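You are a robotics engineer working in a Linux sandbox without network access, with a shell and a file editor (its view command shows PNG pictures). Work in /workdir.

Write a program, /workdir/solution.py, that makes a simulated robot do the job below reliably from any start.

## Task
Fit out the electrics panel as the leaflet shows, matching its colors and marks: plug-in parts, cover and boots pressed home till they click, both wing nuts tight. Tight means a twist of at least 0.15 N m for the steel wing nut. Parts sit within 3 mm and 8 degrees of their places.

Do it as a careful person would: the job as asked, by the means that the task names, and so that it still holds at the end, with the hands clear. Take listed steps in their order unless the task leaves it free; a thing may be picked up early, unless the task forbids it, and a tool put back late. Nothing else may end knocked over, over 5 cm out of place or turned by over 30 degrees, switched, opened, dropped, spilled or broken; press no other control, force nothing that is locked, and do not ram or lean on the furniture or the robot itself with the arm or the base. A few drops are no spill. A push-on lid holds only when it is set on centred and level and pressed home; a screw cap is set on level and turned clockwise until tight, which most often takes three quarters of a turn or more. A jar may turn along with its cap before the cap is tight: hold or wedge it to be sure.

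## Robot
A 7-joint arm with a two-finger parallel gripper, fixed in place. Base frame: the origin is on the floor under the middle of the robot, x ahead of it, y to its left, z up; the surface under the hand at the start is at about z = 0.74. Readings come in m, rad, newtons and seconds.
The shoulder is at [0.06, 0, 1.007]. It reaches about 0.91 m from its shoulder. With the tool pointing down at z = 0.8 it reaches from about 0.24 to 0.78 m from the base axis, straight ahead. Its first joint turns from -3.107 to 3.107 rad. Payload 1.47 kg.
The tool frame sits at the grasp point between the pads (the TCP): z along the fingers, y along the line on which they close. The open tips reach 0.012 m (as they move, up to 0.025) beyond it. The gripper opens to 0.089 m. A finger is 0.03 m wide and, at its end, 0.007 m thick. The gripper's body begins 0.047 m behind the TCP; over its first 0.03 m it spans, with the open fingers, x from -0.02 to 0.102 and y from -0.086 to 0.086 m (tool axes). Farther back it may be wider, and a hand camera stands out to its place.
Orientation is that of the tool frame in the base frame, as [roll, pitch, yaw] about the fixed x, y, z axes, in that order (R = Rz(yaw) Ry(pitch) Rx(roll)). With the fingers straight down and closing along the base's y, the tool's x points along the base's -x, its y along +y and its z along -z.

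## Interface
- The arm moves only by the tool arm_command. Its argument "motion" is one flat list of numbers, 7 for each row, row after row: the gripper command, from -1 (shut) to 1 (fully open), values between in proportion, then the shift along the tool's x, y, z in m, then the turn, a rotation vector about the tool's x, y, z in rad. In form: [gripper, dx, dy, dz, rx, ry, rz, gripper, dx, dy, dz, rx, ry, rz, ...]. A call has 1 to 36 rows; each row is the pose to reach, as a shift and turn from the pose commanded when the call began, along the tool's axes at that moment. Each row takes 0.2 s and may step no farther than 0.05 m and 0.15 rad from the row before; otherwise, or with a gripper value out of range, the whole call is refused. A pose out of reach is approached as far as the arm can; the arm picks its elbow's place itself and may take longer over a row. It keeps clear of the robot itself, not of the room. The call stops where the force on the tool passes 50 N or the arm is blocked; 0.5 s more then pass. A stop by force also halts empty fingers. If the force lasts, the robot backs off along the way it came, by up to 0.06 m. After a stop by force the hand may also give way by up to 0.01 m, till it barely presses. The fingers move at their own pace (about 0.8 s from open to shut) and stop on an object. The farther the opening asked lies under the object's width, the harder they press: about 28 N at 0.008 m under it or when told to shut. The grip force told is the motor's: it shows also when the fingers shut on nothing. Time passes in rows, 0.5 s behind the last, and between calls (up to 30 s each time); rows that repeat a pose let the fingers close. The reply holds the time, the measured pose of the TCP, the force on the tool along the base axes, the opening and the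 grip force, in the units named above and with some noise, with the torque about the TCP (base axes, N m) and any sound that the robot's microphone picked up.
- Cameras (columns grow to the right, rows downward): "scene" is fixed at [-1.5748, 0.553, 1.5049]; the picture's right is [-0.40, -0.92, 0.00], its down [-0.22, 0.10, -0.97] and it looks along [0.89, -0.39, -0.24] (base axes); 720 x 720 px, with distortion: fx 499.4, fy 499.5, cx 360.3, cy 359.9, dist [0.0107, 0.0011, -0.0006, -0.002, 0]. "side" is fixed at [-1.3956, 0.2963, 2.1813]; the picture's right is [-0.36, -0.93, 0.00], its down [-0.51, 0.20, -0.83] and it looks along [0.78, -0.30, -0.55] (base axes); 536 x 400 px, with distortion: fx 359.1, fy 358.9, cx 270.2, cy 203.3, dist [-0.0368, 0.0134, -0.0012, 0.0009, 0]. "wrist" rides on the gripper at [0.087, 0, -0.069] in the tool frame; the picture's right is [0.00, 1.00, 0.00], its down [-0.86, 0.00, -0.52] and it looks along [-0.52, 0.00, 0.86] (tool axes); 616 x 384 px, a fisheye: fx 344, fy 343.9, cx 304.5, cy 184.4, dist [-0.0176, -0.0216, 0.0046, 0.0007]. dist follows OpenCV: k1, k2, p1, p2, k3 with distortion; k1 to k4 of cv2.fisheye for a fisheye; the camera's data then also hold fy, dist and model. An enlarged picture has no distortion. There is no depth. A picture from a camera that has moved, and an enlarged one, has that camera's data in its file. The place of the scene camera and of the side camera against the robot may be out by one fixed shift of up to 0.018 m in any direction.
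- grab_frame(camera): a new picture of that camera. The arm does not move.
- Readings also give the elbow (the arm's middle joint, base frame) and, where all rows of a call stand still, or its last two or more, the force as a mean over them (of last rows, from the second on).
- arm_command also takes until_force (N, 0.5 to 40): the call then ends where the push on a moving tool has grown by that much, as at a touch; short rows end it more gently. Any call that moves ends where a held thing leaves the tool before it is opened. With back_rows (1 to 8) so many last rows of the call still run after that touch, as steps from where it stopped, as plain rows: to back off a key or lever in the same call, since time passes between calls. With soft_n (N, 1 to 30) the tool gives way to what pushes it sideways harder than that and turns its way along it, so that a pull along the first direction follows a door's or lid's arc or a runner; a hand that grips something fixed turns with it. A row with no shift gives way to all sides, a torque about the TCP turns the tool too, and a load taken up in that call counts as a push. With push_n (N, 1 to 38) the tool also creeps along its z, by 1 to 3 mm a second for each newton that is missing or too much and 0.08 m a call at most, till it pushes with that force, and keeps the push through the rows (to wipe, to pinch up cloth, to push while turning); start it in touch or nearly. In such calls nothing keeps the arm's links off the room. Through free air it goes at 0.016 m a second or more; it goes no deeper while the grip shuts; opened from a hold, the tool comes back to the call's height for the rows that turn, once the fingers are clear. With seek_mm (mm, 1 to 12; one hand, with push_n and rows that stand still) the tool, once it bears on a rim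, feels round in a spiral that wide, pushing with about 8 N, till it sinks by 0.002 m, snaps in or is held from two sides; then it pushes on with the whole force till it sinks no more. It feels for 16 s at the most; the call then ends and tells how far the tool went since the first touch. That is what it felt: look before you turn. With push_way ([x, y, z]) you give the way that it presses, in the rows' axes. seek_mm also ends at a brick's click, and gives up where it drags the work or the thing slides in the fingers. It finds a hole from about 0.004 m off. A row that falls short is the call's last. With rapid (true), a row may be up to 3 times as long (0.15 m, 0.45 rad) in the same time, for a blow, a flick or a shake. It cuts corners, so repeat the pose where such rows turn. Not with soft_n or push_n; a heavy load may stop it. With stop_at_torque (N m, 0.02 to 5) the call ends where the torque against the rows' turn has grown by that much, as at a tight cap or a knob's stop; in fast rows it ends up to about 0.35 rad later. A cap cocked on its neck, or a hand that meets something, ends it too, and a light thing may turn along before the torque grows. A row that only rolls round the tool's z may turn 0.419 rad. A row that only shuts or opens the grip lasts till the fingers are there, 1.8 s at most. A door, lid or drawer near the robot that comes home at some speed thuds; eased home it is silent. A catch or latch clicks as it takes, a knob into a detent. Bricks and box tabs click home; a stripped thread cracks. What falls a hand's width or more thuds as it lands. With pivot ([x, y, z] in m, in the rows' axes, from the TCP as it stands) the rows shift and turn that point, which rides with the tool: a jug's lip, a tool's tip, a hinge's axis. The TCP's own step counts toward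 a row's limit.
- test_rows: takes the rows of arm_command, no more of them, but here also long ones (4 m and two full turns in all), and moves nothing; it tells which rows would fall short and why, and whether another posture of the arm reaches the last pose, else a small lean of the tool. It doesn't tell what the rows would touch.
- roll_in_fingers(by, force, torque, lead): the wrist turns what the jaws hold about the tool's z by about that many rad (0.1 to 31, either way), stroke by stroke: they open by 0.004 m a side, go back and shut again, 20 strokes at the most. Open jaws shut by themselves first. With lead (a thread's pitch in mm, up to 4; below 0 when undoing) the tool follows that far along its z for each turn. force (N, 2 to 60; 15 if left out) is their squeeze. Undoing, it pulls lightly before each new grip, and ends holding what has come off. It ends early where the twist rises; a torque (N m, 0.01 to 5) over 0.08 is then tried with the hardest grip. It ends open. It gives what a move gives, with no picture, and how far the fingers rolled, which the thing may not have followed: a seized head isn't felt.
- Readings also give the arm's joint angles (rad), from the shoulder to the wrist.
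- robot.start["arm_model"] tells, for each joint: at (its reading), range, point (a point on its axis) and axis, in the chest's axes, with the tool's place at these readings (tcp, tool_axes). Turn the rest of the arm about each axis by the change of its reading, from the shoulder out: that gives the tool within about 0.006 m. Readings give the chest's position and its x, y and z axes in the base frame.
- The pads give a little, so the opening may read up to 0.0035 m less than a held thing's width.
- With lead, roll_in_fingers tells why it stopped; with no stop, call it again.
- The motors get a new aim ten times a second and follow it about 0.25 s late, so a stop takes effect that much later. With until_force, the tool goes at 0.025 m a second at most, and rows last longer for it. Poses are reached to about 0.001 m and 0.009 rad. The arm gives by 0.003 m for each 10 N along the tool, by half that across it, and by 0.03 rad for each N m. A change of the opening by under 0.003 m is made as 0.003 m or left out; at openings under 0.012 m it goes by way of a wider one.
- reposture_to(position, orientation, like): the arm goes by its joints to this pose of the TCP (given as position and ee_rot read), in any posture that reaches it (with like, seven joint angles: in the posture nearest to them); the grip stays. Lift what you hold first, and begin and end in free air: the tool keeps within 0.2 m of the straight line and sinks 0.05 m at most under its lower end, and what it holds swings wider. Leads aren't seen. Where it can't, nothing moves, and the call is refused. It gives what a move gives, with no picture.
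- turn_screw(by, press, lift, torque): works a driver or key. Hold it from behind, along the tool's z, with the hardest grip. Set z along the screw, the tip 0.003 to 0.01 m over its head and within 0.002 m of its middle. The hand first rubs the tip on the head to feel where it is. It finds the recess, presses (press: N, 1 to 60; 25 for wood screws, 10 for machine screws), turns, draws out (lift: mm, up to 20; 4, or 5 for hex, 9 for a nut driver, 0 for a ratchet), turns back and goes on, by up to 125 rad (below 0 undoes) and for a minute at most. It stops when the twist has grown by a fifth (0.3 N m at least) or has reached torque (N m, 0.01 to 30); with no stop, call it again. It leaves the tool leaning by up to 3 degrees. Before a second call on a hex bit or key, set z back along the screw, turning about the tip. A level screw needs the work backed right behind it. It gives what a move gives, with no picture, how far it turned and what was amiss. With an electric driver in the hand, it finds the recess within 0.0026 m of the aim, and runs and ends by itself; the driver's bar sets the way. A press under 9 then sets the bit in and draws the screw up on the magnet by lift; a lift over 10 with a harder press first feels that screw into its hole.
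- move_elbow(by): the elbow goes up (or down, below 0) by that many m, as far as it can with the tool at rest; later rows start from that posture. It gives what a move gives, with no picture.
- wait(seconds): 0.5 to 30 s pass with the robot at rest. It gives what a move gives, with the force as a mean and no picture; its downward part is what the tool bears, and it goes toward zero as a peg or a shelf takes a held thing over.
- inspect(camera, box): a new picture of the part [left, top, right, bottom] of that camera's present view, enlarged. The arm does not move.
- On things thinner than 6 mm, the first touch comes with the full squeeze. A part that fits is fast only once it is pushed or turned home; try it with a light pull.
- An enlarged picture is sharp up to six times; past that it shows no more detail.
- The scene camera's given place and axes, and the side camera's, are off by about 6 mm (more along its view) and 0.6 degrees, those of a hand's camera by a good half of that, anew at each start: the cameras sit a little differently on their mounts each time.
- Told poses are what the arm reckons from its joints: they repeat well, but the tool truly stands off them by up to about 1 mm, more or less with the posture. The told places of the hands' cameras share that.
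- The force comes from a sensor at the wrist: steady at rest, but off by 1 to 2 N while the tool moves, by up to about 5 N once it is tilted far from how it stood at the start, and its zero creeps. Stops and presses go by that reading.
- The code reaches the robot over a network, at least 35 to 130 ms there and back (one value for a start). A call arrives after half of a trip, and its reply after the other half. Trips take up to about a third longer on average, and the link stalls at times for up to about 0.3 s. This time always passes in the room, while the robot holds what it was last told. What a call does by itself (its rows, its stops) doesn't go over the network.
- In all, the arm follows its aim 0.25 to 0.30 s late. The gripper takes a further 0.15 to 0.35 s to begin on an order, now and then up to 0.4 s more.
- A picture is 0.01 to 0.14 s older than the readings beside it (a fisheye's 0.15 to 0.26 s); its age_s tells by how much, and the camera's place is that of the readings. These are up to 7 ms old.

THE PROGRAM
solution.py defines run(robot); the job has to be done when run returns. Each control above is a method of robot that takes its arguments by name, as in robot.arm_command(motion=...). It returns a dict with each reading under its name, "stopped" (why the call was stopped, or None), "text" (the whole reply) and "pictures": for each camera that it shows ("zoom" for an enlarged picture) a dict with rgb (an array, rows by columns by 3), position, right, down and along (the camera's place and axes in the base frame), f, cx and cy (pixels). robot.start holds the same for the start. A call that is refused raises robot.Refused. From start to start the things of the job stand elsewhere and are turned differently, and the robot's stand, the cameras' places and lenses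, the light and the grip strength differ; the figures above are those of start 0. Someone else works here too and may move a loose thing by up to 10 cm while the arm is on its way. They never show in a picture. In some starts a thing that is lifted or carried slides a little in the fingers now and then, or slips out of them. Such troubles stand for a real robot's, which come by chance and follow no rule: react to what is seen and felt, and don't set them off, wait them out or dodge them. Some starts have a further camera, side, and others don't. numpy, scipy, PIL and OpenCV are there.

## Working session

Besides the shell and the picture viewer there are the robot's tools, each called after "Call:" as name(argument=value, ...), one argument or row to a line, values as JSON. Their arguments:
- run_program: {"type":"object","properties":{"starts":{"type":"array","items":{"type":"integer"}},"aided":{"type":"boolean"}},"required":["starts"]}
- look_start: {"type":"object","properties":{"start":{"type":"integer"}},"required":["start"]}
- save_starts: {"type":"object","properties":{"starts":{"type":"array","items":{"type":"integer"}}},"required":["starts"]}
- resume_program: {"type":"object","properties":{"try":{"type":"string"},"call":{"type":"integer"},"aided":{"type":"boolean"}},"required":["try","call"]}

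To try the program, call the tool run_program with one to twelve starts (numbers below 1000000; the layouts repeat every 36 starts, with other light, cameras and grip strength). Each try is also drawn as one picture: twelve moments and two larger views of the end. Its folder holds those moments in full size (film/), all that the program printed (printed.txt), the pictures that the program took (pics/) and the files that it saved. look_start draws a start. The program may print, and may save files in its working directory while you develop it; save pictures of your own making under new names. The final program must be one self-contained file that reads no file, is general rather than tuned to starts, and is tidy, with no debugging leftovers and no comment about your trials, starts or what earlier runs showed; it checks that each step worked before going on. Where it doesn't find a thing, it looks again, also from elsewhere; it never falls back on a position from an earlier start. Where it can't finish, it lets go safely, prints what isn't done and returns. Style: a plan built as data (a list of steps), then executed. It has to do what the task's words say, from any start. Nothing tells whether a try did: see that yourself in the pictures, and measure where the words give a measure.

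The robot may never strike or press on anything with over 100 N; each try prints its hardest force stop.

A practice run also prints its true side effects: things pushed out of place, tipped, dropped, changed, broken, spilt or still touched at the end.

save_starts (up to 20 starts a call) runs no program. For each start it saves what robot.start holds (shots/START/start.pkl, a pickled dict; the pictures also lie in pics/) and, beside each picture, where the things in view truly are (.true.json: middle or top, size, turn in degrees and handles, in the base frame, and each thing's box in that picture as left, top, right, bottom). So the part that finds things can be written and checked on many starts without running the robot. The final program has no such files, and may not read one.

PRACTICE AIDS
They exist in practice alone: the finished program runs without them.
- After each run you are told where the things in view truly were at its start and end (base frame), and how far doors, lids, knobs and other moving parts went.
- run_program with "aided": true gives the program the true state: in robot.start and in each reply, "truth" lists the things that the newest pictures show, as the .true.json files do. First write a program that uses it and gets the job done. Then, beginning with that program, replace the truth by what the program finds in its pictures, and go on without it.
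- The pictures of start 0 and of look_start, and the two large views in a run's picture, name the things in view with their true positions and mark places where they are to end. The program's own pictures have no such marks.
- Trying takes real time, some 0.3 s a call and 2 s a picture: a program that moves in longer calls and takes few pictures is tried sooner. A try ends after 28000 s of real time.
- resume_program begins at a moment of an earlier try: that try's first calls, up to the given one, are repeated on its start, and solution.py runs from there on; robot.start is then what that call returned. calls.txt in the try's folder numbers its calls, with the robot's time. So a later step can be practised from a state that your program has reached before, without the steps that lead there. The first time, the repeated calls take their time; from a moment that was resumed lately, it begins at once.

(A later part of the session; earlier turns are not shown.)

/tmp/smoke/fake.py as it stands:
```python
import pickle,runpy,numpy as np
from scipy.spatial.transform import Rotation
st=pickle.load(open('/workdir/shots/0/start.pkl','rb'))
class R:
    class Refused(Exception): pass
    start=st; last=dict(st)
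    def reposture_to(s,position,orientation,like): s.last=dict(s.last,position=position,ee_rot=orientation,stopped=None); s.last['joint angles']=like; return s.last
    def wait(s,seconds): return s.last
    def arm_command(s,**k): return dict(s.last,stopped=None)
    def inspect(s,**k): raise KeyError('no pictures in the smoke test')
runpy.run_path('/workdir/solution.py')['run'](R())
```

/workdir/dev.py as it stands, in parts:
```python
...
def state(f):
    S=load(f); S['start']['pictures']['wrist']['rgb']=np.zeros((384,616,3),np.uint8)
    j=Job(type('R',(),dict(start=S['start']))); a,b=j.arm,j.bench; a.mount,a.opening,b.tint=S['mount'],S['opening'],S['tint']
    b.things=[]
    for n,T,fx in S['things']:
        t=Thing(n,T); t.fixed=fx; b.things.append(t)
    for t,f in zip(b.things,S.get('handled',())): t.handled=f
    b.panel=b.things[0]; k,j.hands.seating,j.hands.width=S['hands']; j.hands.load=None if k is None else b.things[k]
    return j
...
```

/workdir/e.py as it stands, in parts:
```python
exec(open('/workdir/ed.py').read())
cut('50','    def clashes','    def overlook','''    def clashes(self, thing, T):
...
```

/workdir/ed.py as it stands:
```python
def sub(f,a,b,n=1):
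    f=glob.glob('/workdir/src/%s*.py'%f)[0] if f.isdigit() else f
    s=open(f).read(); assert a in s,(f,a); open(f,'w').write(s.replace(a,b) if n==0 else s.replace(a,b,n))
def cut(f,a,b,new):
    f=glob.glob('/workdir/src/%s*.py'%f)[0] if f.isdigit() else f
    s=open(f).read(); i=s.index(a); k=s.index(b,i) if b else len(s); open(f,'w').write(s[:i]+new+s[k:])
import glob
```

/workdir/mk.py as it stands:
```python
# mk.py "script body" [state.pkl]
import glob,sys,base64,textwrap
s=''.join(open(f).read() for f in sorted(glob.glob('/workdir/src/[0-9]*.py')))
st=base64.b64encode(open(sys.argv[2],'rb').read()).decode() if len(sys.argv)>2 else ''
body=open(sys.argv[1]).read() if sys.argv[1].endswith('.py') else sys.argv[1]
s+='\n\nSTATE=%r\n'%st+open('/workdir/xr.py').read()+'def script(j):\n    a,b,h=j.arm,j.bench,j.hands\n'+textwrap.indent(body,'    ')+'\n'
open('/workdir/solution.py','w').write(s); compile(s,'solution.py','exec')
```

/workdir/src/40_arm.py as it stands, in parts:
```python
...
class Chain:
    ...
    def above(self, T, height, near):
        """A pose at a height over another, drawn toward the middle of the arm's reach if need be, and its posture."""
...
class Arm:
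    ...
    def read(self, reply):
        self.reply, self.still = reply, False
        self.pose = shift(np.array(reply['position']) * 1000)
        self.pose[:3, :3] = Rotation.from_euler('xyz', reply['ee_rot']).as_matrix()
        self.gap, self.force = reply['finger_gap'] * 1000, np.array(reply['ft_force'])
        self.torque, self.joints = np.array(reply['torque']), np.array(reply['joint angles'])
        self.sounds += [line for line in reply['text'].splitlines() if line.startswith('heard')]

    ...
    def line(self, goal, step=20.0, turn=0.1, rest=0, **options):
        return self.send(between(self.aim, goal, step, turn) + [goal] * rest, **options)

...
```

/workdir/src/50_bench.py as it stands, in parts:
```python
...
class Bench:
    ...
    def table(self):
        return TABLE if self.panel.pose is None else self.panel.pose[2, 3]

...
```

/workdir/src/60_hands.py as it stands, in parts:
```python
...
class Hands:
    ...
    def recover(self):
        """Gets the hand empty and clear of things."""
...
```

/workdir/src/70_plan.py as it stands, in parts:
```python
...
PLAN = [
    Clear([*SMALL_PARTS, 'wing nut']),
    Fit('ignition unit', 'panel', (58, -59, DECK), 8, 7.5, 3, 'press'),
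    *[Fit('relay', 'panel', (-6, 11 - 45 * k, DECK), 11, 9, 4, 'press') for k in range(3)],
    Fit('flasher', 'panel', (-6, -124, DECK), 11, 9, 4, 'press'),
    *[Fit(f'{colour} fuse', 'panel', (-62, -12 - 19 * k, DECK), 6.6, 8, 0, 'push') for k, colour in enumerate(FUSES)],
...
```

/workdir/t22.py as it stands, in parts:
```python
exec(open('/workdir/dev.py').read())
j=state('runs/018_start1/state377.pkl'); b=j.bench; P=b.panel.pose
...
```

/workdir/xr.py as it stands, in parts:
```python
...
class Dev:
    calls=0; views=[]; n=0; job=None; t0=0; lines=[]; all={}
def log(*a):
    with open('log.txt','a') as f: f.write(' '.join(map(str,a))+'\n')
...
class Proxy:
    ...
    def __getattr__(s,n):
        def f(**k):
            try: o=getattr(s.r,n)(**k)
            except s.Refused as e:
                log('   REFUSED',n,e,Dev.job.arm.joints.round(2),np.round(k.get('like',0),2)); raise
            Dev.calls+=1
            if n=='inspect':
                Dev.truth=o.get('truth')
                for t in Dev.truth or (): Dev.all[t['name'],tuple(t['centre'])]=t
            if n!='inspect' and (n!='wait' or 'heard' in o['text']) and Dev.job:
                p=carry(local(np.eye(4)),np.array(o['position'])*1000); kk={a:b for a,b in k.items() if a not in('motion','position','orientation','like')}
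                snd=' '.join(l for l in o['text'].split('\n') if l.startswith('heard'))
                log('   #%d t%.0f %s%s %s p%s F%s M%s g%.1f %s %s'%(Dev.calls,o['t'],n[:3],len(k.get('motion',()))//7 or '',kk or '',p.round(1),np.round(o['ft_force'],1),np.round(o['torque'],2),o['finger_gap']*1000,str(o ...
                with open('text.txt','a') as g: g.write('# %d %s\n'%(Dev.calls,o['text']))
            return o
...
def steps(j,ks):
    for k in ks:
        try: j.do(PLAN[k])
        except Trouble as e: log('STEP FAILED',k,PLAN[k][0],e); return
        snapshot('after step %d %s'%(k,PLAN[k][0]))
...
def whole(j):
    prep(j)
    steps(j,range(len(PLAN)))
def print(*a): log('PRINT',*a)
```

```bash
cd /workdir; cat >> src/60_hands.py <<'E'

    def withdraw(self):
        """Leaves the hand empty and well above the work."""
        arm = self.arm
        self.recover()
        arm.line(arm.chain.above(arm.aim, self.bench.table() + 260, arm.joints)[0], step=30)
E
python3 - <<'E'
exec(open('/workdir/ed.py').read())
sub('/workdir/xr.py',"def print(*a): log('PRINT',*a)","""def print(*a):
    log('PRINT',*a)
    if sys.exc_info()[0] not in(None,Trouble): log('CRASH',traceback.format_exc())""")
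sub('/workdir/dev.py',"dict(start=S['start'])","dict(start=S['start'],Refused=KeyError)")
E
export OMP_NUM_THREADS=1; (timeout 570 python3 t40.py 0v 5 7 11 12 21 23 1 2 3 4 6 8 9 10 13 14 15 > /tmp/a.txt 2>&1 &  timeout 570 python3 t40.py 24 25 26 28 29 30 16 17 18 19 20 22 27 31 32 33 34 35 > /tmp/b.txt 2>&1; wait); cat /tmp/a.txt /tmp/b.txt | cut -c1-330
```

```text
lay 0 cpu24 
   0 clear  r0  
   1 ignition unit [ -55 -301    7] r530 0.1 w50 L0>L0 
   2 relay [ -70 -439   13] r593 2.5 w28 L20d>L70u | 0.1 w28 L0>L0 
   3 relay [  83 -285   13] r650 0.5 w28 L0>L0 | 2.7 w28 L70u>L20d 
   4 relay [-147  -93   14] r382 2.7 w28 L20d>L70u 
   5 flasher [ -81 -215   15] r472 2.1 w30 L20d>L70u 
   6 green fuse [  32 -345    2] r628 1.2 w19 L0>L0 | 2.9 w19 L20d>L70u | 0.5 w5 L0>L0 
   7 red fuse [-208  -62    3] r320 1.2 w19 L0>L0 | 2.9 w19 L20d>L70u | 0.6 w5 L0>L0 
   8 yellow fuse [ 172 -319    2] r746 7.2 w19 L10u>L10u | 2.9 w19 L20d>L70u | 0.6 w5 L0>L0 
   9 beige fuse [ 178 -373    2] r772 3.0 w19 L30u>L30u | 2.9 w19 L20d>L70u | 0.6 w5 L0>L0 
   10 blue fuse [-149   72    3] r401 1.2 w19 L0>L0 | 2.9 w19 L20d>L70u | 0.6 w5 L0>L0 
   11 white fuse [  66 -412    2] r690 1.2 w19 L0>L0 | 2.9 w19 L20d>L70u | 0.6 w5 L0>L0 
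   12 cover [164 -48   0] r692 0.3 w34 L0>L0 
   13 pad [ 59 414  16] r755 0.7 w57 L10d>L10d 
   14 battery [-95 224   1] r518 0.2 w58 L0>L0 
   15 bar [ 75 350  16] r729 1.8 w18 L10u>L10u 
   16 wing nut [145 252   7] r742 3.9 w17 L11u>L10u | 2.0 w34 L70u>L20d | 0.5 w3 L0>L0 | J7 -2.3 
   17 wing nut [-176    1    7] r357 3.4 w34 L20dR-2>L70u | 0.5 w3 L0>L0 | J7 -2.5 
   18 wing nut  r0  
   19 wing nut  r0  
   20 wing nut  r0  
   21 wing nut  r0  
   22 red boot [-138  -46    0] r390 0.2 w16 L0>L0 
   23 black boot [-168 -145    0] r370 0.2 w16 L0>L0 
lay 5 cpu24 
   0 clear  r0 NUDGE red fuse[  56. -161.   10.] L0 g0 [  6. -22.] | 1.3 w19 L0>L0 
   4 relay [101 -75  14] r651 0.7 w28 L0>L0 | 2.5 w28 L20d>L70u | 0.1 w28 L0>L0 
lay 7 cpu39 
   6 green fuse [  30 -162    2] r528 NUDGE green fuse[  27. -164.    2.] L20u g62 [-51. -14.] | 1.2 w19 L0>L0 | 2.9 w19 L20d>L70u | 0.5 w5 L0>L0 
lay 11 cpu74 
   0 clear  r0 NUDGE blue fuse[ 21. -38.   9.] L0 g42 [ 0. 73.] | 2.4 w19 L20u>L20u | NUDGE wing nut[-114.  101.    7.] L0 g62 [-22.  -6.] 
   8 yellow fuse [ 141 -352    2] r844 NUDGE yellow fuse[ 140. -355.    2.] L50u g0 [-108.   62.] | 1.3 w19 L0>L0 | 2.9 w19 L20d>L70u | 0.6 w5 L0>L0 
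   12 cover [ 172 -130   -1] r782 NUDGE cover[ 172. -130.   11.] L35u g62 [-46.  26.] | 1.1 w34 L10d>L10d 
lay 12 cpu37 
   0 clear  r0 6.3 w19 L0>L0 | NUDGE wing nut[114.  88.   7.] L0 g88 [ 27. -27.] 
lay 21 cpu37 
   0 clear  r0 0.1 w16 L0>L0 | NUDGE green fuse[-34. -94.   9.] L0 g42 [  0. -53.] | 1.2 w19 L0>L0 | 6.3 w19 L0>L0 | 6.3 w19 L0>L0 
lay 23 cpu28 
   0 clear  r0 NUDGE red fuse[104. -46.   7.] L20u g62 [ 19. -33.] | 4.5 w19 L0>L0 | NUDGE wing nut[-108.  114.    7.] L20u g62 [-38.   0.] 
lay 1 cpu18 
lay 2 cpu22 
lay 3 cpu16 
lay 4 cpu19 
lay 6 cpu13 
lay 8 cpu15 
lay 9 cpu16 
lay 10 cpu23 
lay 13 cpu32 
   0 clear  r0 NUDGE beige fuse[  39. -118.    9.] L0 g62 [23.  0.] | 4.4 w19 L0>L0 
lay 14 cpu51 
   9 beige fuse [  40 -167    3] r517 NUDGE beige fuse[  41. -164.    3.] L20u g62 [ 37. -10.] | 1.3 w19 L0>L0 | 2.9 w19 L20d>L70u | 0.6 w5 L0>L0 
lay 15 cpu34 
   0 clear  r0 NUDGE red fuse[25. -6.  9.] L0 g62 [-0. 38.] | 2.1 w19 L0>L0 
lay 24 cpu37 
   0 clear  r0 6.5 w19 L0>L0 | NUDGE blue fuse[-33.   4.   9.] L20u g62 [-25.  43.] | 1.2 w19 L0>L0 
lay 25 cpu23 
   0 clear  r0 NUDGE red fuse[ 15. -62.  15.] L0 g42 [ 0. 98.] | 1.2 w19 L0>L0 
lay 26 cpu61 
   0 clear  r0 NUDGE wing nut[ -89. -105.   14.] L0 g0 [ -0. -38.] | 0.1 w34 L0>L0 
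   7 red fuse [ -33 -104    9] r531 NUDGE red fuse[ -32. -102.    9.] L0 g42 [ -0. -73.] | 1.3 w19 L0>L0 | 2.9 w19 L20d>L70u | 0.6 w5 L0>L0 
lay 28 cpu48 
   0 clear  r0 NUDGE beige fuse[-40.  49.   9.] L50u g88 [-16. -16.] | 2.5 w19 L0>L0 | NUDGE wing nut[-113.  140.    7.] L20u g0 [-37.  10.] 
   12 cover [  36 -412    0] r754 NUDGE cover[  36. -412.   11.] L20u g0 [-16.  16.] | 0.5 w34 L10d>L10d 
lay 29 cpu25 
   0 clear  r0 0.0 w16 L0>L0 | NUDGE yellow fuse[-104.  -82.    6.] L0 g88 [-27.  27.] | NUDGE wing nut[-69. 170.   8.] L0 g62 [-98.   0.] 
lay 30 cpu71 
   0 clear  r0 NUDGE red fuse[25. -3.  9.] L0 g62 [ 0. 38.] | 4.2 w19 L0>L0 | NUDGE blue fuse[-83.  72.   9.] L35u g88 [-16. -16.] | 1.7 w19 L10u>L10u 
   6 green fuse [-116 -109    2] r413 NUDGE green fuse[-114. -112.    2.] L20u g42 [-16. -16.] | 1.3 w19 L0>L0 | 3.0 w19 L30d>L60u | 0.5 w5 L0>L0 
lay 16 cpu15 
lay 17 cpu29 
   12 cover [ 177 -321    0] r769 NUDGE cover[ 177. -321.   12.] L20u g62 [-37. -10.] | 0.5 w34 L10d>L10d 
lay 18 cpu34 
   0 clear  r0 NUDGE red fuse[-97.  99.   9.] L50u g0 [ -0. -38.] | 1.4 w19 L0>L0 | 1.2 w19 L0>L0 
lay 19 cpu40 
   0 clear  r0 NUDGE green fuse[ -10. -152.    2.] L0 g62 [19. -5.] | 1.6 w19 L0>L0 | 4.2 w19 L0>L0 
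lay 20 cpu20 
lay 22 cpu23 
   0 clear  r0 0.0 w16 L0>L0 | NUDGE beige fuse[35. -1.  9.] L20u g62 [33. 19.] | 1.1 w19 L0>L0 
lay 27 cpu53 
   0 clear  r0 NUDGE blue fuse[-42.  45.   9.] L0 g0 [-23.  -0.] | 1.3 w19 L0>L0 | NUDGE white fuse[-103. -138.    7.] L0 g0 [ -6. -22.] | 1.3 w19 L0>L0 
lay 31 cpu34 
   0 clear  r0 NUDGE green fuse[ -64. -135.    9.] L20u g0 [-22.  -6.] | 1.3 w19 L0>L0 | 4.1 w19 L0>L0 
lay 32 cpu16 
lay 33 cpu16 
```

```bash
cd /workdir; python3 - <<'E'
exec(open('/workdir/ed.py').read())
sub('/workdir/xr.py',"            try: o=getattr(s.r,n)(**k)\n","            if time.time()-Dev.t0>Dev.limit: raise TimeoutError('dev time limit')\n            try: o=getattr(s.r,n)(**k)\n")
sub('/workdir/xr.py',"calls=0; views","limit=5000; calls=0; views")
sub('/workdir/xr.py',"    steps(j,range(len(PLAN)))\n","    steps(j,range(len(PLAN)))\n    j.hands.withdraw()\n")
E
python3 mk.py "whole(j)"; cd /tmp/smoke; rm -f log.txt; python3 fake.py; tail -5 log.txt; df -h /workdir | tail -1; free -m
```

```text
  File "/workdir/solution.py", line 2011, in persist
    raise Trouble(f'it went wrong {tries} times')
<run_path>.Trouble: it went wrong 4 times

=== snapshot 2 end t 0 real 0 cpu 1 MB 99
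/dev/vda        252G  6.3G   75G   8% /
               total        used        free      shared  buff/cache   available
Mem:            3984         355        3559          13         306        3629
Swap:              0           0           0
```

```bash
cd /tmp/smoke; grep -c "no pictures in the smoke" log.txt; grep -E "Error" log.txt | sort | uniq -c
```

```text
12
      4     def inspect(s,**k): raise KeyError('no pictures in the smoke test')
      4 KeyError: 'no pictures in the smoke test'
```

Call:
run_program(
  starts=[72,77,83,93,95,97,101,102,84],
  aided=true,
)

```text
start 72: the program ran to its end; ended at 2307 s after 1630 calls; force stops 1, the hardest at 50 N; side effects: none; picture: runs/049_start72/film.png
truly, at the start (base frame, m): battery pad middle [0.141, 0.75, 0.758], turned -34.0 degrees; small battery middle [0.165, 0.507, 0.786], turned -5.0 degrees; hold-down bar middle [0.196, 0.713, 0.758], turned -34.0 degrees; steel wing nut middle [0.325, 0.694, 0.746], turned 76.0 degrees; red terminal boot middle [0.326, 0.284, 0.747], turned 114.0 degrees; steel wing nut middle [0.264, 0.299, 0.746], turned -164.0 degrees; black terminal boot middle [0.375, 0.193, 0.747], turned 61.0 degrees; beige fuse middle [0.783, 0.274, 0.743], turned 144.0 degrees; red fuse middle [0.285, 0.222, 0.743], turned 30.0 degrees; blue fuse middle [0.238, 0.36, 0.743], turned 170.0 degrees; yellow fuse middle [0.74, 0.308, 0.743], turned 117.0 degrees; green fuse middle [0.659, 0.191, 0.743], turned 131.0 degrees; relay middle [0.657, 0.274, 0.754], turned -154.0 degrees; relay middle [0.658, 0.057, 0.754], turned -161.0 degrees; relay middle [0.358, 0.24, 0.754], turned 139.0 degrees; flasher middle [0.478, 0.198, 0.755], turned -128.0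 degrees
truly, at the end (base frame, m): battery pad middle [0.325, 0.483, 0.749], turned 135.0 degrees; small battery middle [0.324, 0.482, 0.798], turned -45.0 degrees; hold-down bar middle [0.325, 0.481, 0.84], turned 135.0 degrees; steel wing nut middle [0.412, 0.353, 0.755], turned 123.0 degrees; red terminal boot middle [0.326, 0.284, 0.747], turned 114.0 degrees; steel wing nut middle [0.264, 0.299, 0.746], turned -164.0 degrees; black terminal boot middle [0.375, 0.193, 0.747], turned 61.0 degrees; beige fuse middle [0.396, 0.322, 0.769], turned -46.0 degrees; red fuse middle [0.369, 0.35, 0.769], turned -45.0 degrees; blue fuse middle [0.41, 0.31, 0.769], turned 134.0 degrees; yellow fuse middle [0.383, 0.336, 0.769], turned -45.0 degrees; white fuse middle [0.423, 0.296, 0.769], turned 135.0 degrees; green fuse middle [0.356, 0.363, 0.769], turned 135.0 degrees; relay middle [0.379, 0.419, 0.773], turned -45.0 degrees; relay middle [0.411, 0.387, 0.773], turned -45.0 degrees; relay middle [0.443, 0.355, 0.773], turned -45.0 degrees

start 77: the program ran to its end; ended at 1292 s after 978 calls; force stops 0; side effects: none; picture: runs/049_start77/film.png
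truly, at the start (base frame, m): battery pad middle [0.211, 0.454, 0.758], turned -43.0 degrees; small battery middle [0.402, 0.558, 0.786], turned 20.0 degrees; hold-down bar middle [0.26, 0.409, 0.758], turned -43.0 degrees; steel wing nut middle [0.206, 0.639, 0.746], turned 110.0 degrees; red terminal boot middle [0.089, 0.546, 0.747], turned -149.0 degrees; steel wing nut middle [0.2, 0.538, 0.746], turned -116.0 degrees; black terminal boot middle [0.118, 0.521, 0.747], turned 0.0 degrees; beige fuse middle [0.464, 0.359, 0.749], turned -157.0 degrees; red fuse middle [0.651, 0.235, 0.749], turned -47.0 degrees; yellow fuse middle [0.438, 0.162, 0.743], turned -125.0 degrees; white fuse middle [0.468, 0.11, 0.743], turned 105.0 degrees; relay middle [0.627, 0.333, 0.755], turned 51.0 degrees; relay middle [0.343, 0.213, 0.754], turned 42.0 degrees; relay middle [0.84, 0.101, 0.754], turned 47.0 degrees; flasher middle [0.791, 0.262, 0.755], turned -102.0 degrees; ignition unit middle [0.657, 0.076, 0.753], turned -20.0 degrees
truly, at the end (base frame, m): battery pad middle [0.211, 0.454, 0.758], turned -43.0 degrees; small battery middle [0.402, 0.558, 0.786], turned 20.0 degrees; hold-down bar middle [0.26, 0.409, 0.758], turned -43.0 degrees; steel wing nut middle [0.206, 0.639, 0.746], turned 110.0 degrees; red terminal boot middle [0.089, 0.546, 0.747], turned -149.0 degrees; steel wing nut middle [0.2, 0.538, 0.746], turned -116.0 degrees; black terminal boot middle [0.118, 0.521, 0.747], turned 0.0 degrees; beige fuse middle [0.502, 0.217, 0.769], turned 134.0 degrees; red fuse middle [0.475, 0.244, 0.769], turned 134.0 degrees; blue fuse middle [0.516, 0.203, 0.769], turned 135.0 degrees; yellow fuse middle [0.489, 0.23, 0.769], turned -46.0 degrees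; white fuse middle [0.576, 0.051, 0.749], turned 43.0 degrees; green fuse middle [0.462, 0.257, 0.769], turned -45.0 degrees; relay middle [0.485, 0.313, 0.773], turned -45.0 degrees; relay middle [0.517, 0.281, 0.773], turned -45.0 degrees; relay middle [0.549, 0.249, 0.773], turned -45.0 degrees

start 83: the program ran to its end; ended at 2158 s after 1464 calls; force stops 1, the hardest at 50 N; side effects: none; picture: runs/049_start83/film.png
truly, at the start (base frame, m): battery pad middle [0.247, 0.679, 0.758], turned -34.0 degrees; small battery middle [0.42, 0.601, 0.786], turned 135.0 degrees; hold-down bar middle [0.302, 0.643, 0.758], turned -34.0 degrees; steel wing nut middle [0.208, 0.418, 0.746], turned -95.0 degrees; red terminal boot middle [0.411, 0.173, 0.747], turned 152.0 degrees; steel wing nut middle [0.38, 0.335, 0.746], turned 153.0 degrees; black terminal boot middle [0.173, 0.544, 0.747], turned -72.0 degrees; beige fuse middle [0.455, 0.199, 0.743], turned -152.0 degrees; red fuse middle [0.781, 0.246, 0.743], turned -179.0 degrees; white fuse middle [0.543, 0.047, 0.743], turned 88.0 degrees; green fuse middle [0.414, 0.229, 0.743], turned 61.0 degrees; relay middle [0.773, 0.133, 0.754], turned 63.0 degrees; relay middle [0.854, 0.273, 0.754], turned -150.0 degrees; relay middle [0.536, 0.165, 0.754], turned 66.0 degrees; flasher middle [0.611, 0.146, 0.755], turned -108.0 degrees; ignition unit middle [0.721, 0.059, 0.754], turned 26.0 degrees
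truly, at the end (base frame, m): battery pad middle [0.247, 0.679, 0.758], turned -34.0 degrees; small battery middle [0.42, 0.601, 0.786], turned 135.0 degrees; hold-down bar middle [0.302, 0.643, 0.758], turned -34.0 degrees; steel wing nut middle [0.208, 0.418, 0.746], turned -95.0 degrees; red terminal boot middle [0.411, 0.173, 0.747], turned 152.0 degrees; black terminal boot middle [0.173, 0.544, 0.747], turned -72.0 degrees; relay middle [0.552, 0.316, 0.773], turned -45.0 degrees; relay middle [0.52, 0.348, 0.773], turned -45.0 degrees; relay middle [0.584, 0.284, 0.773], turned -45.0 degrees; flasher middle [0.616, 0.252, 0.776], turned -42.0 degrees; ignition unit middle [0.615, 0.344, 0.772], turned 135.0 degrees; fuse cover middle [0.531, 0.259, 0.771], turned -45.0 degrees; leaflet middle [0.801, 0.525, 0.873], turned -44.0 degrees; pad rest middle [0.267, 0.666, 0.747], turned -34.0 degrees

start 93: the program ran to its end; ended at 2859 s after 2084 calls; force stops 1, the hardest at 50 N; side effects: none; picture: runs/049_start93/film.png
truly, at the start (base frame, m): battery pad middle [0.249, 0.718, 0.758], turned -58.0 degrees; small battery middle [0.005, 0.658, 0.786], turned 15.0 degrees; hold-down bar middle [0.284, 0.662, 0.758], turned -58.0 degrees; steel wing nut middle [0.26, 0.349, 0.746], turned -177.0 degrees; red terminal boot middle [0.32, 0.391, 0.747], turned 133.0 degrees; steel wing nut middle [0.146, 0.491, 0.746], turned -34.0 degrees; black terminal boot middle [0.247, 0.415, 0.747], turned -108.0 degrees; beige fuse middle [0.439, 0.482, 0.749], turned 178.0 degrees; red fuse middle [0.59, 0.035, 0.743], turned -120.0 degrees; blue fuse middle [0.536, 0.271, 0.743], turned -142.0 degrees; yellow fuse middle [0.679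, 0.333, 0.743], turned 35.0 degrees; white fuse middle [0.439, 0.299, 0.749], turned -108.0 degrees; green fuse middle [0.469, 0.361, 0.749], turned 153.0 degrees; relay middle [0.411, 0.223, 0.754], turned 7.0 degrees; relay middle [0.568, 0.495, 0.754], turned 144.0 degrees; relay middle [0.747, 0.362, 0.754], turned 73.0 degrees
truly, at the end (base frame, m): battery pad middle [0.359, 0.517, 0.749], turned 135.0 degrees; small battery middle [0.359, 0.518, 0.798], turned -45.0 degrees; hold-down bar middle [0.359, 0.518, 0.84], turned -45.0 degrees; steel wing nut middle [0.31, 0.468, 0.851], turned 10.0 degrees; red terminal boot middle [0.4, 0.532, 0.844], turned -75.0 degrees; steel wing nut middle [0.409, 0.567, 0.851], turned 15.0 degrees; black terminal boot middle [0.346, 0.478, 0.844], turned 34.0 degrees; beige fuse middle [0.432, 0.358, 0.769], turned -46.0 degrees; red fuse middle [0.405, 0.385, 0.769], turned -45.0 degrees; blue fuse middle [0.445, 0.345, 0.769], turned -45.0 degrees; yellow fuse middle [0.418, 0.371, 0.769], turned -45.0 degrees; white fuse middle [0.458, 0.331, 0.769], turned -45.0 degrees; green fuse middle [0.391, 0.398, 0.769], turned 136.0 degrees; relay middle [0.446, 0.422, 0.773], turned -45.0 degrees; relay middle [0.478, 0.39, 0.773], turned -45.0 degrees; relay middle [0.414, 0.454, 0.773], turned -45.0 degrees

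start 95: the program ran to its end; ended at 340 s after 208 calls; force stops 0; side effects: none; picture: runs/049_start95/film.png
truly, at the start (base frame, m): battery pad middle [0.472, 0.458, 0.758], turned -106.0 degrees; small battery middle [0.538, 0.26, 0.786], turned -53.0 degrees; hold-down bar middle [0.453, 0.395, 0.758], turned -106.0 degrees; steel wing nut middle [0.413, 0.28, 0.746], turned 120.0 degrees; red terminal boot middle [0.331, 0.313, 0.747], turned -120.0 degrees; steel wing nut middle [0.411, 0.132, 0.746], turned 3.0 degrees; black terminal boot middle [0.343, 0.477, 0.747], turned -170.0 degrees; beige fuse middle [0.315, -0.078, 0.743], turned 159.0 degrees; blue fuse middle [0.682, -0.432, 0.743], turned 77.0 degrees; yellow fuse middle [0.419, -0.314, 0.743], turned 63.0 degrees; white fuse middle [0.424, 0.022, 0.749], turned 133.0 degrees; green fuse middle [0.66, -0.35, 0.743], turned -17.0 degrees; relay middle [0.448, -0.244, 0.754], turned 85.0 degrees; relay middle [0.329, -0.02, 0.754], turned 86.0 degrees; relay middle [0.612, -0.174, 0.754], turned -13.0 degrees; flasher middle [0.362, -0.424, 0.755], turned 28.0 degrees
truly, at the end (base frame, m): battery pad middle [0.472, 0.458, 0.758], turned -106.0 degrees; small battery middle [0.538, 0.26, 0.786], turned -53.0 degrees; hold-down bar middle [0.453, 0.395, 0.758], turned -106.0 degrees; steel wing nut middle [0.413, 0.28, 0.746], turned 120.0 degrees; red terminal boot middle [0.331, 0.313, 0.747], turned -120.0 degrees; black terminal boot middle [0.343, 0.477, 0.747], turned -170.0 degrees; red fuse middle [0.632, -0.03, 0.743], turned 90.0 degrees; blue fuse middle [0.682, -0.432, 0.743], turned 77.0 degrees; green fuse middle [0.66, -0.35, 0.743],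 turned -17.0 degrees; relay middle [0.448, -0.244, 0.754], turned 85.0 degrees; relay middle [0.329, -0.02, 0.754], turned 86.0 degrees; relay middle [0.612, -0.174, 0.754], turned -13.0 degrees; flasher middle [0.362, -0.424, 0.755], turned 28.0 degrees; ignition unit middle [0.854, -0.171, 0.753], turned -53.0 degrees; fuse cover middle [0.559, -0.313, 0.752], turned 18.0 degrees; unit rest middle [0.545, -0.22, 0.746], turned -90.0 degrees

start 97: the program ran to its end; ended at 1660 s after 1235 calls; force stops 0; side effects: none; picture: runs/049_start97/film.png
truly, at the start (base frame, m): battery pad middle [0.489, 0.462, 0.758], turned -83.0 degrees; small battery middle [0.45, 0.294, 0.786], turned 173.0 degrees; hold-down bar middle [0.498, 0.397, 0.758], turned -83.0 degrees; steel wing nut middle [0.71, 0.266, 0.746], turned 53.0 degrees; red terminal boot middle [0.392, 0.131, 0.747], turned 14.0 degrees; steel wing nut middle [0.375, 0.19, 0.746], turned 144.0 degrees; black terminal boot middle [0.587, 0.553, 0.747], turned 155.0 degrees; beige fuse middle [0.672, -0.268, 0.743], turned 143.0 degrees; red fuse middle [0.586, 0.006, 0.755], turned -148.0 degrees; blue fuse middle [0.378, -0.147, 0.743], turned 140.0 degrees; yellow fuse middle [0.502, -0.303, 0.743], turned 48.0 degrees; white fuse middle [0.458, -0.373, 0.743], turned -84.0 degrees; green fuse middle [0.465, -0.116, 0.743], turned -77.0 degrees; relay middle [0.389, -0.028, 0.754], turned 56.0 degrees; relay middle [0.407, 0.035, 0.754], turned 102.0 degrees; relay middle [0.395, -0.407, 0.754], turned 168.0 degrees
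truly, at the end (base frame, m): battery pad middle [0.489, 0.462, 0.758], turned -83.0 degrees; small battery middle [0.45, 0.294, 0.786], turned 173.0 degrees; hold-down bar middle [0.498, 0.397, 0.758], turned -83.0 degrees; steel wing nut middle [0.71, 0.266, 0.746], turned 53.0 degrees; red terminal boot middle [0.392, 0.131, 0.747], turned 14.0 degrees; black terminal boot middle [0.587, 0.553, 0.747], turned 155.0 degrees; beige fuse middle [0.509, -0.002, 0.769], turned -90.0 degrees; red fuse middle [0.509, 0.036, 0.769], turned -90.0 degrees; blue fuse middle [0.509, -0.021, 0.769], turned 90.0 degrees; yellow fuse middle [0.509, 0.017, 0.769], turned 90.0 degrees; white fuse middle [0.508, -0.04, 0.769], turned -90.0 degrees; green fuse middle [0.509, 0.055, 0.769], turned -90.0 degrees; relay middle [0.564, 0.033, 0.773], turned -90.0 degrees; relay middle [0.564, 0.078, 0.773], turned -90.0 degrees; relay middle [0.564, -0.012, 0.774], turned -90.0 degrees; flasher middle [0.564, -0.057, 0.776], turned -92.0 degrees

start 101: the program ran to its end; ended at 2635 s after 1887 calls; force stops 1, the hardest at 50 N; side effects: none; picture: runs/049_start101/film.png
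truly, at the start (base frame, m): battery pad middle [0.458, 0.505, 0.758], turned -105.0 degrees; small battery middle [0.445, 0.318, 0.786], turned 110.0 degrees; hold-down bar middle [0.44, 0.441, 0.758], turned -105.0 degrees; steel wing nut middle [0.344, 0.268, 0.746], turned 11.0 degrees; red terminal boot middle [0.42, 0.579, 0.747], turned 123.0 degrees; steel wing nut middle [0.402, 0.237, 0.746], turned -111.0 degrees; black terminal boot middle [0.604, 0.227, 0.747], turned -132.0 degrees; beige fuse middle [0.52, -0.277, 0.743], turned 77.0 degrees; red fuse middle [0.613, 0.141, 0.743], turned 35.0 degrees; blue fuse middle [0.518, -0.341, 0.743], turned -20.0 degrees; yellow fuse middle [0.366, -0.015, 0.747], turned 180.0 degrees; white fuse middle [0.592, -0.285, 0.743], turned -74.0 degrees; green fuse middle [0.394, -0.317, 0.743], turned 36.0 degrees; relay middle [0.58, -0.06, 0.755], turned -6.0 degrees; relay middle [0.434, -0.257, 0.754], turned -158.0 degrees; relay middle [0.304, -0.055, 0.754], turned -110.0 degrees
truly, at the end (base frame, m): battery pad middle [0.47, 0.162, 0.749], turned -90.0 degrees; small battery middle [0.47, 0.162, 0.798], turned -90.0 degrees; hold-down bar middle [0.47, 0.163, 0.84], turned 90.0 degrees; steel wing nut middle [0.54, 0.162, 0.851], turned -15.0 degrees; red terminal boot middle [0.508, 0.143, 0.844], turned -134.0 degrees; steel wing nut middle [0.4, 0.162, 0.851], turned 148.0 degrees; black terminal boot middle [0.432, 0.143, 0.844], turned -32.0 degrees; beige fuse middle [0.409, -0.002, 0.769], turned 89.0 degrees; red fuse middle [0.409, 0.036, 0.769], turned 89.0 degrees; blue fuse middle [0.409, -0.021, 0.769], turned 90.0 degrees; yellow fuse middle [0.408, 0.017, 0.769], turned 90.0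 degrees; white fuse middle [0.409, -0.04, 0.769], turned 90.0 degrees; green fuse middle [0.409, 0.055, 0.769], turned 89.0 degrees; relay middle [0.464, 0.033, 0.773], turned -90.0 degrees; relay middle [0.464, 0.078, 0.773], turned -90.0 degrees; relay middle [0.464, -0.012, 0.773], turned -90.0 degrees

start 102: the program ran to its end; ended at 1068 s after 751 calls; force stops 0; side effects: none; picture: runs/049_start102/film.png
truly, at the start (base frame, m): battery pad middle [0.082, 0.5, 0.758], turned -20.0 degrees; small battery middle [0.334, 0.481, 0.786], turned 23.0 degrees; hold-down bar middle [0.144, 0.477, 0.758], turned -20.0 degrees; steel wing nut middle [0.243, 0.399, 0.746], turned -144.0 degrees; red terminal boot middle [0.214, 0.305, 0.747], turned 117.0 degrees; steel wing nut middle [0.348, 0.586, 0.746], turned -42.0 degrees; black terminal boot middle [0.158, 0.387, 0.747], turned -16.0 degrees; beige fuse middle [0.746, -0.123, 0.743], turned 122.0 degrees; red fuse middle [0.482, 0.289, 0.749], turned 16.0 degrees; blue fuse middle [0.352, 0.266, 0.749], turned 40.0 degrees; yellow fuse middle [0.621, 0.036, 0.743], turned -31.0 degrees; green fuse middle [0.461, 0.114, 0.744], turned -154.0 degrees; relay middle [0.694, -0.058, 0.754], turned -136.0 degrees; relay middle [0.649, 0.26, 0.754], turned 155.0 degrees; relay middle [0.393, 0.133, 0.754], turned -55.0 degrees; flasher middle [0.594, 0.076, 0.755], turned 136.0 degrees
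truly, at the end (base frame, m): battery pad middle [0.082, 0.5, 0.758], turned -20.0 degrees; small battery middle [0.334, 0.481, 0.786], turned 23.0 degrees; hold-down bar middle [0.144, 0.477, 0.758], turned -20.0 degrees; steel wing nut middle [0.243, 0.399, 0.746], turned -144.0 degrees; red terminal boot middle [0.214, 0.305, 0.747], turned 117.0 degrees; steel wing nut middle [0.348, 0.586, 0.746], turned -42.0 degrees; black terminal boot middle [0.158, 0.387, 0.747], turned -16.0 degrees; red fuse middle [0.234, 0.61, 0.743], turned 150.0 degrees; yellow fuse middle [0.621, 0.036, 0.743], turned -31.0 degrees; green fuse middle [0.215, 0.492, 0.743], turned -47.0 degrees; relay middle [0.513, 0.213, 0.773], turned -45.0 degrees; relay middle [0.45, 0.277, 0.773], turned -44.0 degrees; relay middle [0.482, 0.245, 0.773], turned -45.0 degrees; flasher middle [0.545, 0.182, 0.776], turned -48.0 degrees; ignition unit middle [0.544, 0.273, 0.772], turned -44.0 degrees; fuse cover middle [0.841, 0.208, 0.752], turned -162.0 degrees

start 84: the program ran to its end; ended at 2757 s after 1965 calls; force stops 0; side effects: panel strip was pushed out of place; picture: runs/049_start84/film.png
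truly, at the start (base frame, m): battery pad middle [0.142, 0.802, 0.758], turned -59.0 degrees; small battery middle [-0.042, 0.654, 0.786], turned -124.0 degrees; hold-down bar middle [0.176, 0.746, 0.758], turned -59.0 degrees; steel wing nut middle [0.11, 0.452, 0.746], turned -10.0 degrees; red terminal boot middle [0.166, 0.546, 0.747], turned 28.0 degrees; steel wing nut middle [0.373, 0.594, 0.746], turned -168.0 degrees; black terminal boot middle [0.099, 0.624, 0.747], turned 127.0 degrees; beige fuse middle [0.305, 0.433, 0.749], turned -127.0 degrees; red fuse middle [0.586, 0.115, 0.743], turned -136.0 degrees; blue fuse middle [0.597, 0.206, 0.743], turned 51.0 degrees; yellow fuse middle [0.342, 0.24, 0.743], turned 152.0 degrees; white fuse middle [0.625, 0.236, 0.743], turned -178.0 degrees; green fuse middle [0.683, 0.229, 0.743], turned 34.0 degrees; relay middle [0.228, 0.38, 0.754], turned -32.0 degrees; relay middle [0.48, 0.256, 0.754], turned -87.0 degrees; relay middle [0.377, 0.149, 0.754], turned 135.0 degrees
truly, at the end (base frame, m): battery pad middle [0.29, 0.517, 0.749], turned 135.0 degrees; small battery middle [0.289, 0.517, 0.798], turned -45.0 degrees; hold-down bar middle [0.289, 0.518, 0.84], turned 135.0 degrees; steel wing nut middle [0.338, 0.567, 0.851], turned 30.0 degrees; red terminal boot middle [0.33, 0.531, 0.844], turned 105.0 degrees; steel wing nut middle [0.239, 0.468, 0.851], turned 13.0 degrees; black terminal boot middle [0.276, 0.477, 0.844], turned -122.0 degrees; beige fuse middle [0.361, 0.358, 0.769], turned -45.0 degrees; red fuse middle [0.334, 0.385, 0.769], turned -45.0 degrees; blue fuse middle [0.374, 0.345, 0.769], turned -46.0 degrees; yellow fuse middle [0.347, 0.372, 0.769], turned -45.0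 degrees; white fuse middle [0.388, 0.331, 0.769], turned -45.0 degrees; green fuse middle [0.32, 0.398, 0.769], turned -44.0 degrees; relay middle [0.407, 0.39, 0.773], turned -45.0 degrees; relay middle [0.375, 0.422, 0.773], turned -45.0 degrees; relay middle [0.344, 0.454, 0.773], turned -45.0 degrees
```

```bash
cd /workdir; cat sum.sh; for s in 72 77 83 93 95 97 101 102 84; do echo "== $s"; grep -E "PRINT|STEP FAILED|CRASH|REFUSED|snapshot [0-9]+ end|Error" runs/049_start$s/log.txt | sed -E 's/PRINT trying again: /  /' | cut -c1-130; done
```

```text
#!/bin/bash
# sum.sh RUN : troubles and ends of each start
for d in /workdir/runs/$1_*; do echo "## $(basename $d) $(grep 'snapshot.* end' $d/log.txt | cut -c13-)"; awk '/^=== snapshot/{for(i=1;i<=NF;i++) if($i=="step") st=$(i+1)+1; n=$3} /^PRINT trying|STEP FAILED|Error|passed its limit|thud|crack/{sub(/PRINT trying again: /,""); if($0~/^   #/){print "  s" st+0, $1, ($0~/limit/?"FORCE STOP":"") , substr($0,index($0,"heard")>0?index($0,"heard"):length($0))} else print "  s" st+0 " (from " n "): " substr($0,1,120)}' $d/log.txt; done
== 72
   REFUSED reposture_to it found no way there; nothing moved [ 0.29  0.89  0.12  1.34  0.97  1.61 -2.3 ] [ 0.78  0.3  -0.01  1.97 
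   REFUSED reposture_to it found no way there; nothing moved [ 0.52  0.04 -0.03  2.42  0.44  0.86  0.88] [ 0.28  0.81  0.03  1.59 
  the flasher is not in the fingers
  the green fuse is not in the fingers
  the white fuse does not go in
   REFUSED reposture_to it found no way there; nothing moved [ 0.56  0.07 -0.    2.45  0.63  0.52  1.59] [-0.17  0.87  0.04  1.46 
  the white fuse does not go in
  the white fuse does not go in
   REFUSED reposture_to it found no way there; nothing moved [ 0.58  0.07 -0.02  2.45  0.63  0.51  1.6 ] [-0.22  0.95  0.07  1.31 
  the wing nut is not in the fingers
  the wing nut is nowhere to be seen
  there is no way to grip the wing nut
  the wing nut is not in the fingers
STEP FAILED 16 wing nut it went wrong 4 times
=== snapshot 1626 end t 2307 real 2226 cpu 237 MB 339
== 77
   REFUSED reposture_to it found no way there; nothing moved [ 0.05  0.74  0.11  1.62  1.18  1.37 -2.33] [ 0.49  0.38 -0.    1.84 
   REFUSED reposture_to it found no way there; nothing moved [ 0.04  0.73  0.11  1.62  1.18  1.37 -2.34] [0.41 0.42 0.   1.77 0.36
   REFUSED reposture_to it found no way there; nothing moved [ 0.51  0.36  0.04  1.93 -0.02  0.86 -0.22] [ 0.18  1.22 -0.39  0.4  
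   REFUSED reposture_to it found no way there; nothing moved [ 0.35  0.8  -0.19  1.16  0.22  1.11  1.28] [ 0.18  1.22 -0.39  0.4  
   REFUSED reposture_to it found no way there; nothing moved [ 0.28  1.02 -0.31  0.77  0.35  1.23  2.03] [ 0.18  1.22 -0.39  0.4  
  the white fuse does not go in
  the white fuse is not in the fingers
  the white fuse is not in the fingers
  the white fuse is not in the fingers
STEP FAILED 11 white fuse it went wrong 4 times
=== snapshot 973 end t 1292 real 1317 cpu 104 MB 365
== 83
   REFUSED reposture_to it found no way there; nothing moved [ 0.55  1.16 -0.06  0.57 -0.12  1.24  0.8 ] [ 0.83  1.29 -0.2   0.39 
   REFUSED reposture_to it found no way there; nothing moved [ 0.08  0.86  0.15  1.41  1.16  1.34 -2.23] [ 0.51  0.53 -0.    1.61 
   REFUSED reposture_to it found no way there; nothing moved [-0.18  0.82  0.14  1.49  1.47  0.99 -2.23] [0.43 0.59 0.   1.52 0.35
   REFUSED reposture_to it found no way there; nothing moved [0.17 0.18 0.04 2.34 0.98 0.5  1.35] [ 0.12  1.21  0.08  0.77  0.74  
  the yellow fuse does not go in
  the beige fuse is not where it was
  the beige fuse is not where it was
  the arm fell short (the held thing left the tool; the commanded pose is now the measured one)
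  the blue fuse is not in the fingers
  the blue fuse does not go in
  the white fuse does not go in
  the arm fell short (None)
  there is no way to press the cover
  there is no way to press the cover
  there is no way to grip the cover
STEP FAILED 12 cover it went wrong 4 times
=== snapshot 1460 end t 2158 real 2101 cpu 224 MB 347
== 93
  the white fuse is not in the fingers
   REFUSED reposture_to it found no way there; nothing moved [ 0.38  0.95 -0.02  1.03  0.55  0.91  1.94] [ 0.46  0.67  0.08  1.61 
   REFUSED reposture_to it found no way there; nothing moved [ 0.66  0.7  -0.03  1.34  0.39  1.19  1.25] [ 0.28  0.88  0.08  1.36 
   REFUSED reposture_to it found no way there; nothing moved [ 0.58  0.22 -0.    2.26  0.59  0.55  1.65] [-0.11  0.9   0.07  1.3  
  the green fuse does not go in
   REFUSED reposture_to it found no way there; nothing moved [ 0.6   0.21 -0.03  2.28  0.6   0.54  1.65] [-0.16  1.23  0.07  0.81 
   REFUSED reposture_to it found no way there; nothing moved [0.57 0.2  0.   2.28 0.59 0.55 1.64] [-0.14  1.07  0.07  1.09  0.66  
   REFUSED reposture_to it found no way there; nothing moved [ 0.6   0.22 -0.01  2.26  0.47  0.55  1.77] [-0.16  1.14  0.07  0.87 
  the beige fuse does not go in
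   REFUSED reposture_to it found no way there; nothing moved [ 0.62  0.21 -0.03  2.26  0.48  0.56  1.76] [-0.02  0.76  0.05  1.55 
  the beige fuse does not go in
   REFUSED arm_command row 1 steps farther than a row can; nothing moved [-0.67  1.    1.3   1.02  0.33  2.07 -1.63] 0
  row 1 steps farther than a row can; nothing moved
CRASH Traceback (most recent call last):
   REFUSED reposture_to it found no way there; nothing moved [ 0.59  0.21 -0.01  2.28  0.6   0.54  1.64] [-0.13  1.09  0.07  1.06 
   REFUSED reposture_to it found no way there; nothing moved [ 0.6   0.21 -0.03  2.27  0.6   0.55  1.64] [-0.15  1.24  0.07  0.8  
   REFUSED reposture_to it found no way there; nothing moved [0.57 0.21 0.   2.27 0.59 0.55 1.64] [-0.13  1.09  0.07  1.06  0.65  
  the white fuse does not go in
   REFUSED reposture_to it found no way there; nothing moved [0.57 0.21 0.   2.27 0.59 0.55 1.64] [-0.16  1.24  0.07  0.78  0.66  
   REFUSED reposture_to it found no way there; nothing moved [ 1.02  0.41  0.1   1.52 -0.17  1.04 -2.52] [ 1.16  1.08 -0.17  0.33 
   REFUSED reposture_to it found no way there; nothing moved [ 1.09  0.74 -0.04  0.93 -0.09  1.44 -1.7 ] [ 1.16  1.08 -0.17  0.33 
   REFUSED reposture_to it found no way there; nothing moved [ 1.12  0.92 -0.09  0.63 -0.06  1.66 -1.29] [ 1.16  1.08 -0.17  0.33 
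=== snapshot 2069 end t 2859 real 2943 cpu 224 MB 486
== 95
  the arm fell short (stopped in row 5: the held thing left the tool; the commanded pose is now the measured one)
   REFUSED reposture_to it found no way there; nothing moved [-0.4   0.59  0.08  1.46  0.16  0.84 -0.61] [-0.48  1.17  0.19  0.4  
   REFUSED reposture_to it found no way there; nothing moved [-0.46  0.88  0.18  0.92  0.11  1.19 -1.03] [-0.48  1.17  0.19  0.4  
   REFUSED reposture_to it found no way there; nothing moved [-0.48  1.03  0.22  0.67  0.09  1.36 -1.24] [-0.48  1.17  0.19  0.4  
  there is no free way
  there is no free way
  there is no free way
STEP FAILED 1 ignition unit it went wrong 4 times
=== snapshot 205 end t 340 real 468 cpu 90 MB 361
== 97
  the red fuse is not in the fingers
   REFUSED reposture_to it found no way there; nothing moved [-0.05  0.01 -0.16  2.49  0.59  0.96  0.73] [-0.27  0.56  0.01  1.91 
   REFUSED reposture_to it found no way there; nothing moved [-0.22 -0.29 -0.04  2.82  0.61  0.58  1.39] [-0.39  0.7  -0.01  1.78 
  the green fuse does not go in
   REFUSED reposture_to it found no way there; nothing moved [-0.08  0.02 -0.13  2.51  0.65  0.51  1.57] [-0.99  0.87  0.05  1.45 
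   REFUSED reposture_to it found no way there; nothing moved [-0.08  0.02 -0.14  2.51  0.65  0.51  1.58] [-1.06  1.07  0.07  1.09 
   REFUSED reposture_to it found no way there; nothing moved [-0.17  0.02 -0.04  2.52  0.65  0.5   1.58] [-1.05  1.05  0.07  1.12 
   REFUSED reposture_to it found no way there; nothing moved [-0.15  0.02 -0.06  2.52  0.65  0.5   1.58] [-0.98  0.86  0.04  1.47 
  the white fuse does not go in
  there is no way to press the cover
  the cover is nowhere to be seen
  the cover is nowhere to be seen
  the cover is nowhere to be seen
STEP FAILED 12 cover it went wrong 4 times
=== snapshot 1229 end t 1660 real 1613 cpu 137 MB 325
== 101
  the black boot cannot be made out in the fingers
   REFUSED reposture_to it found no way there; nothing moved [-0.47  0.26 -0.02  2.37  1.42  1.25 -2.6 ] [-0.08 -0.04 -0.02  2.41 
  the green fuse does not go in
   REFUSED reposture_to it found no way there; nothing moved [-0.24 -0.29 -0.04  2.84  0.63  0.51  1.54] [-1.22  0.73  0.15  1.72 
   REFUSED reposture_to it found no way there; nothing moved [-0.26 -0.29 -0.02  2.83  0.63  0.52  1.53] [-1.21  0.8   0.11  1.58 
   REFUSED reposture_to it found no way there; nothing moved [-0.27 -0.3  -0.01  2.84  0.65  0.51  1.52] [-1.2   0.89  0.08  1.42 
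   REFUSED reposture_to it found no way there; nothing moved [-0.25 -0.3  -0.03  2.84  0.63  0.51  1.54] [-1.22  0.72  0.16  1.73 
   REFUSED reposture_to it found no way there; nothing moved [-0.26 -0.3  -0.02  2.84  0.65  0.51  1.53] [-1.21  0.8   0.12  1.59 
  the white fuse does not go in
   REFUSED reposture_to it found no way there; nothing moved [-0.26 -0.3  -0.03  2.84  0.64  0.51  1.52] [-1.22  0.72  0.15  1.73 
  the white fuse does not go in
   REFUSED reposture_to it found no way there; nothing moved [-0.27 -0.3  -0.01  2.84  0.65  0.51  1.52] [-1.22  0.72  0.16  1.73 
  the cover is not home
=== snapshot 1879 end t 2635 real 2622 cpu 180 MB 379
== 102
   REFUSED reposture_to it found no way there; nothing moved [ 0.55  0.26  0.04  1.54  0.03  1.3  -0.22] [ 0.64  0.96 -0.01  0.4  
   REFUSED reposture_to it found no way there; nothing moved [ 0.58  0.61  0.04  0.97 -0.02  1.67 -0.18] [ 0.64  0.96 -0.01  0.4  
   REFUSED reposture_to it found no way there; nothing moved [ 0.6   0.78  0.03  0.69 -0.03  1.85 -0.16] [ 0.64  0.96 -0.01  0.4  
   REFUSED reposture_to it found no way there; nothing moved [ 0.01  0.63  0.07  1.79  1.16  1.4  -2.42] [ 0.46  0.24 -0.01  2.04 
  the green fuse does not go in
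   REFUSED reposture_to it found no way there; nothing moved [ 0.09  0.17 -0.02  2.32  0.78  0.79  1.03] [-0.29  0.89  0.06  1.31 
  the green fuse does not go in
   REFUSED reposture_to it found no way there; nothing moved [ 0.22  0.14 -0.05  2.33  0.56  0.7   1.29] [-0.33  1.16  0.06  0.83 
  the green fuse does not go in
   REFUSED reposture_to it found no way there; nothing moved [ 0.09  0.16 -0.02  2.33  0.79  0.78  1.03] [-0.33  1.16  0.06  0.82 
  the green fuse does not go in
STEP FAILED 6 green fuse it went wrong 4 times
=== snapshot 744 end t 1068 real 1182 cpu 145 MB 362
== 84
   REFUSED reposture_to it found no way there; nothing moved [0.15 0.1  0.01 2.37 0.47 1.06 0.61] [ 0.59  0.58  0.03  1.88  1.08  
   REFUSED reposture_to it found no way there; nothing moved [0.67 0.05 0.01 2.48 0.64 0.47 1.68] [-0.21  0.98  0.07  1.26  0.59  
   REFUSED reposture_to it found no way there; nothing moved [ 0.71  0.05 -0.03  2.48  0.68  0.47  1.66] [-0.08  0.67  0.03  1.7  
  the red fuse does not go in
  the yellow fuse is not in the fingers
   REFUSED reposture_to it found no way there; nothing moved [0.68 0.06 0.   2.48 0.66 0.46 1.67] [-0.2   1.01  0.06  1.11  0.52  
  the blue fuse does not go in
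  the white fuse does not go in
   REFUSED reposture_to it found no way there; nothing moved [ 0.19  0.22  1.55  2.19  2.37 -0.56  0.88] [ 0.48  0.44  0.02  1.83 
   REFUSED reposture_to it found no way there; nothing moved [ 0.19  0.22  1.55  2.19  2.37 -0.56  0.88] [ 0.34  0.33  0.78  2.01 
  the wing nut does not take its thread
   REFUSED reposture_to it found no way there; nothing moved [ 0.39  0.73  0.12  1.62  0.99  1.56 -2.13] [ 0.69  0.31 -0.01  1.95 
  the black boot is not where it was
=== snapshot 1958 end t 2757 real 2799 cpu 217 MB 336
```

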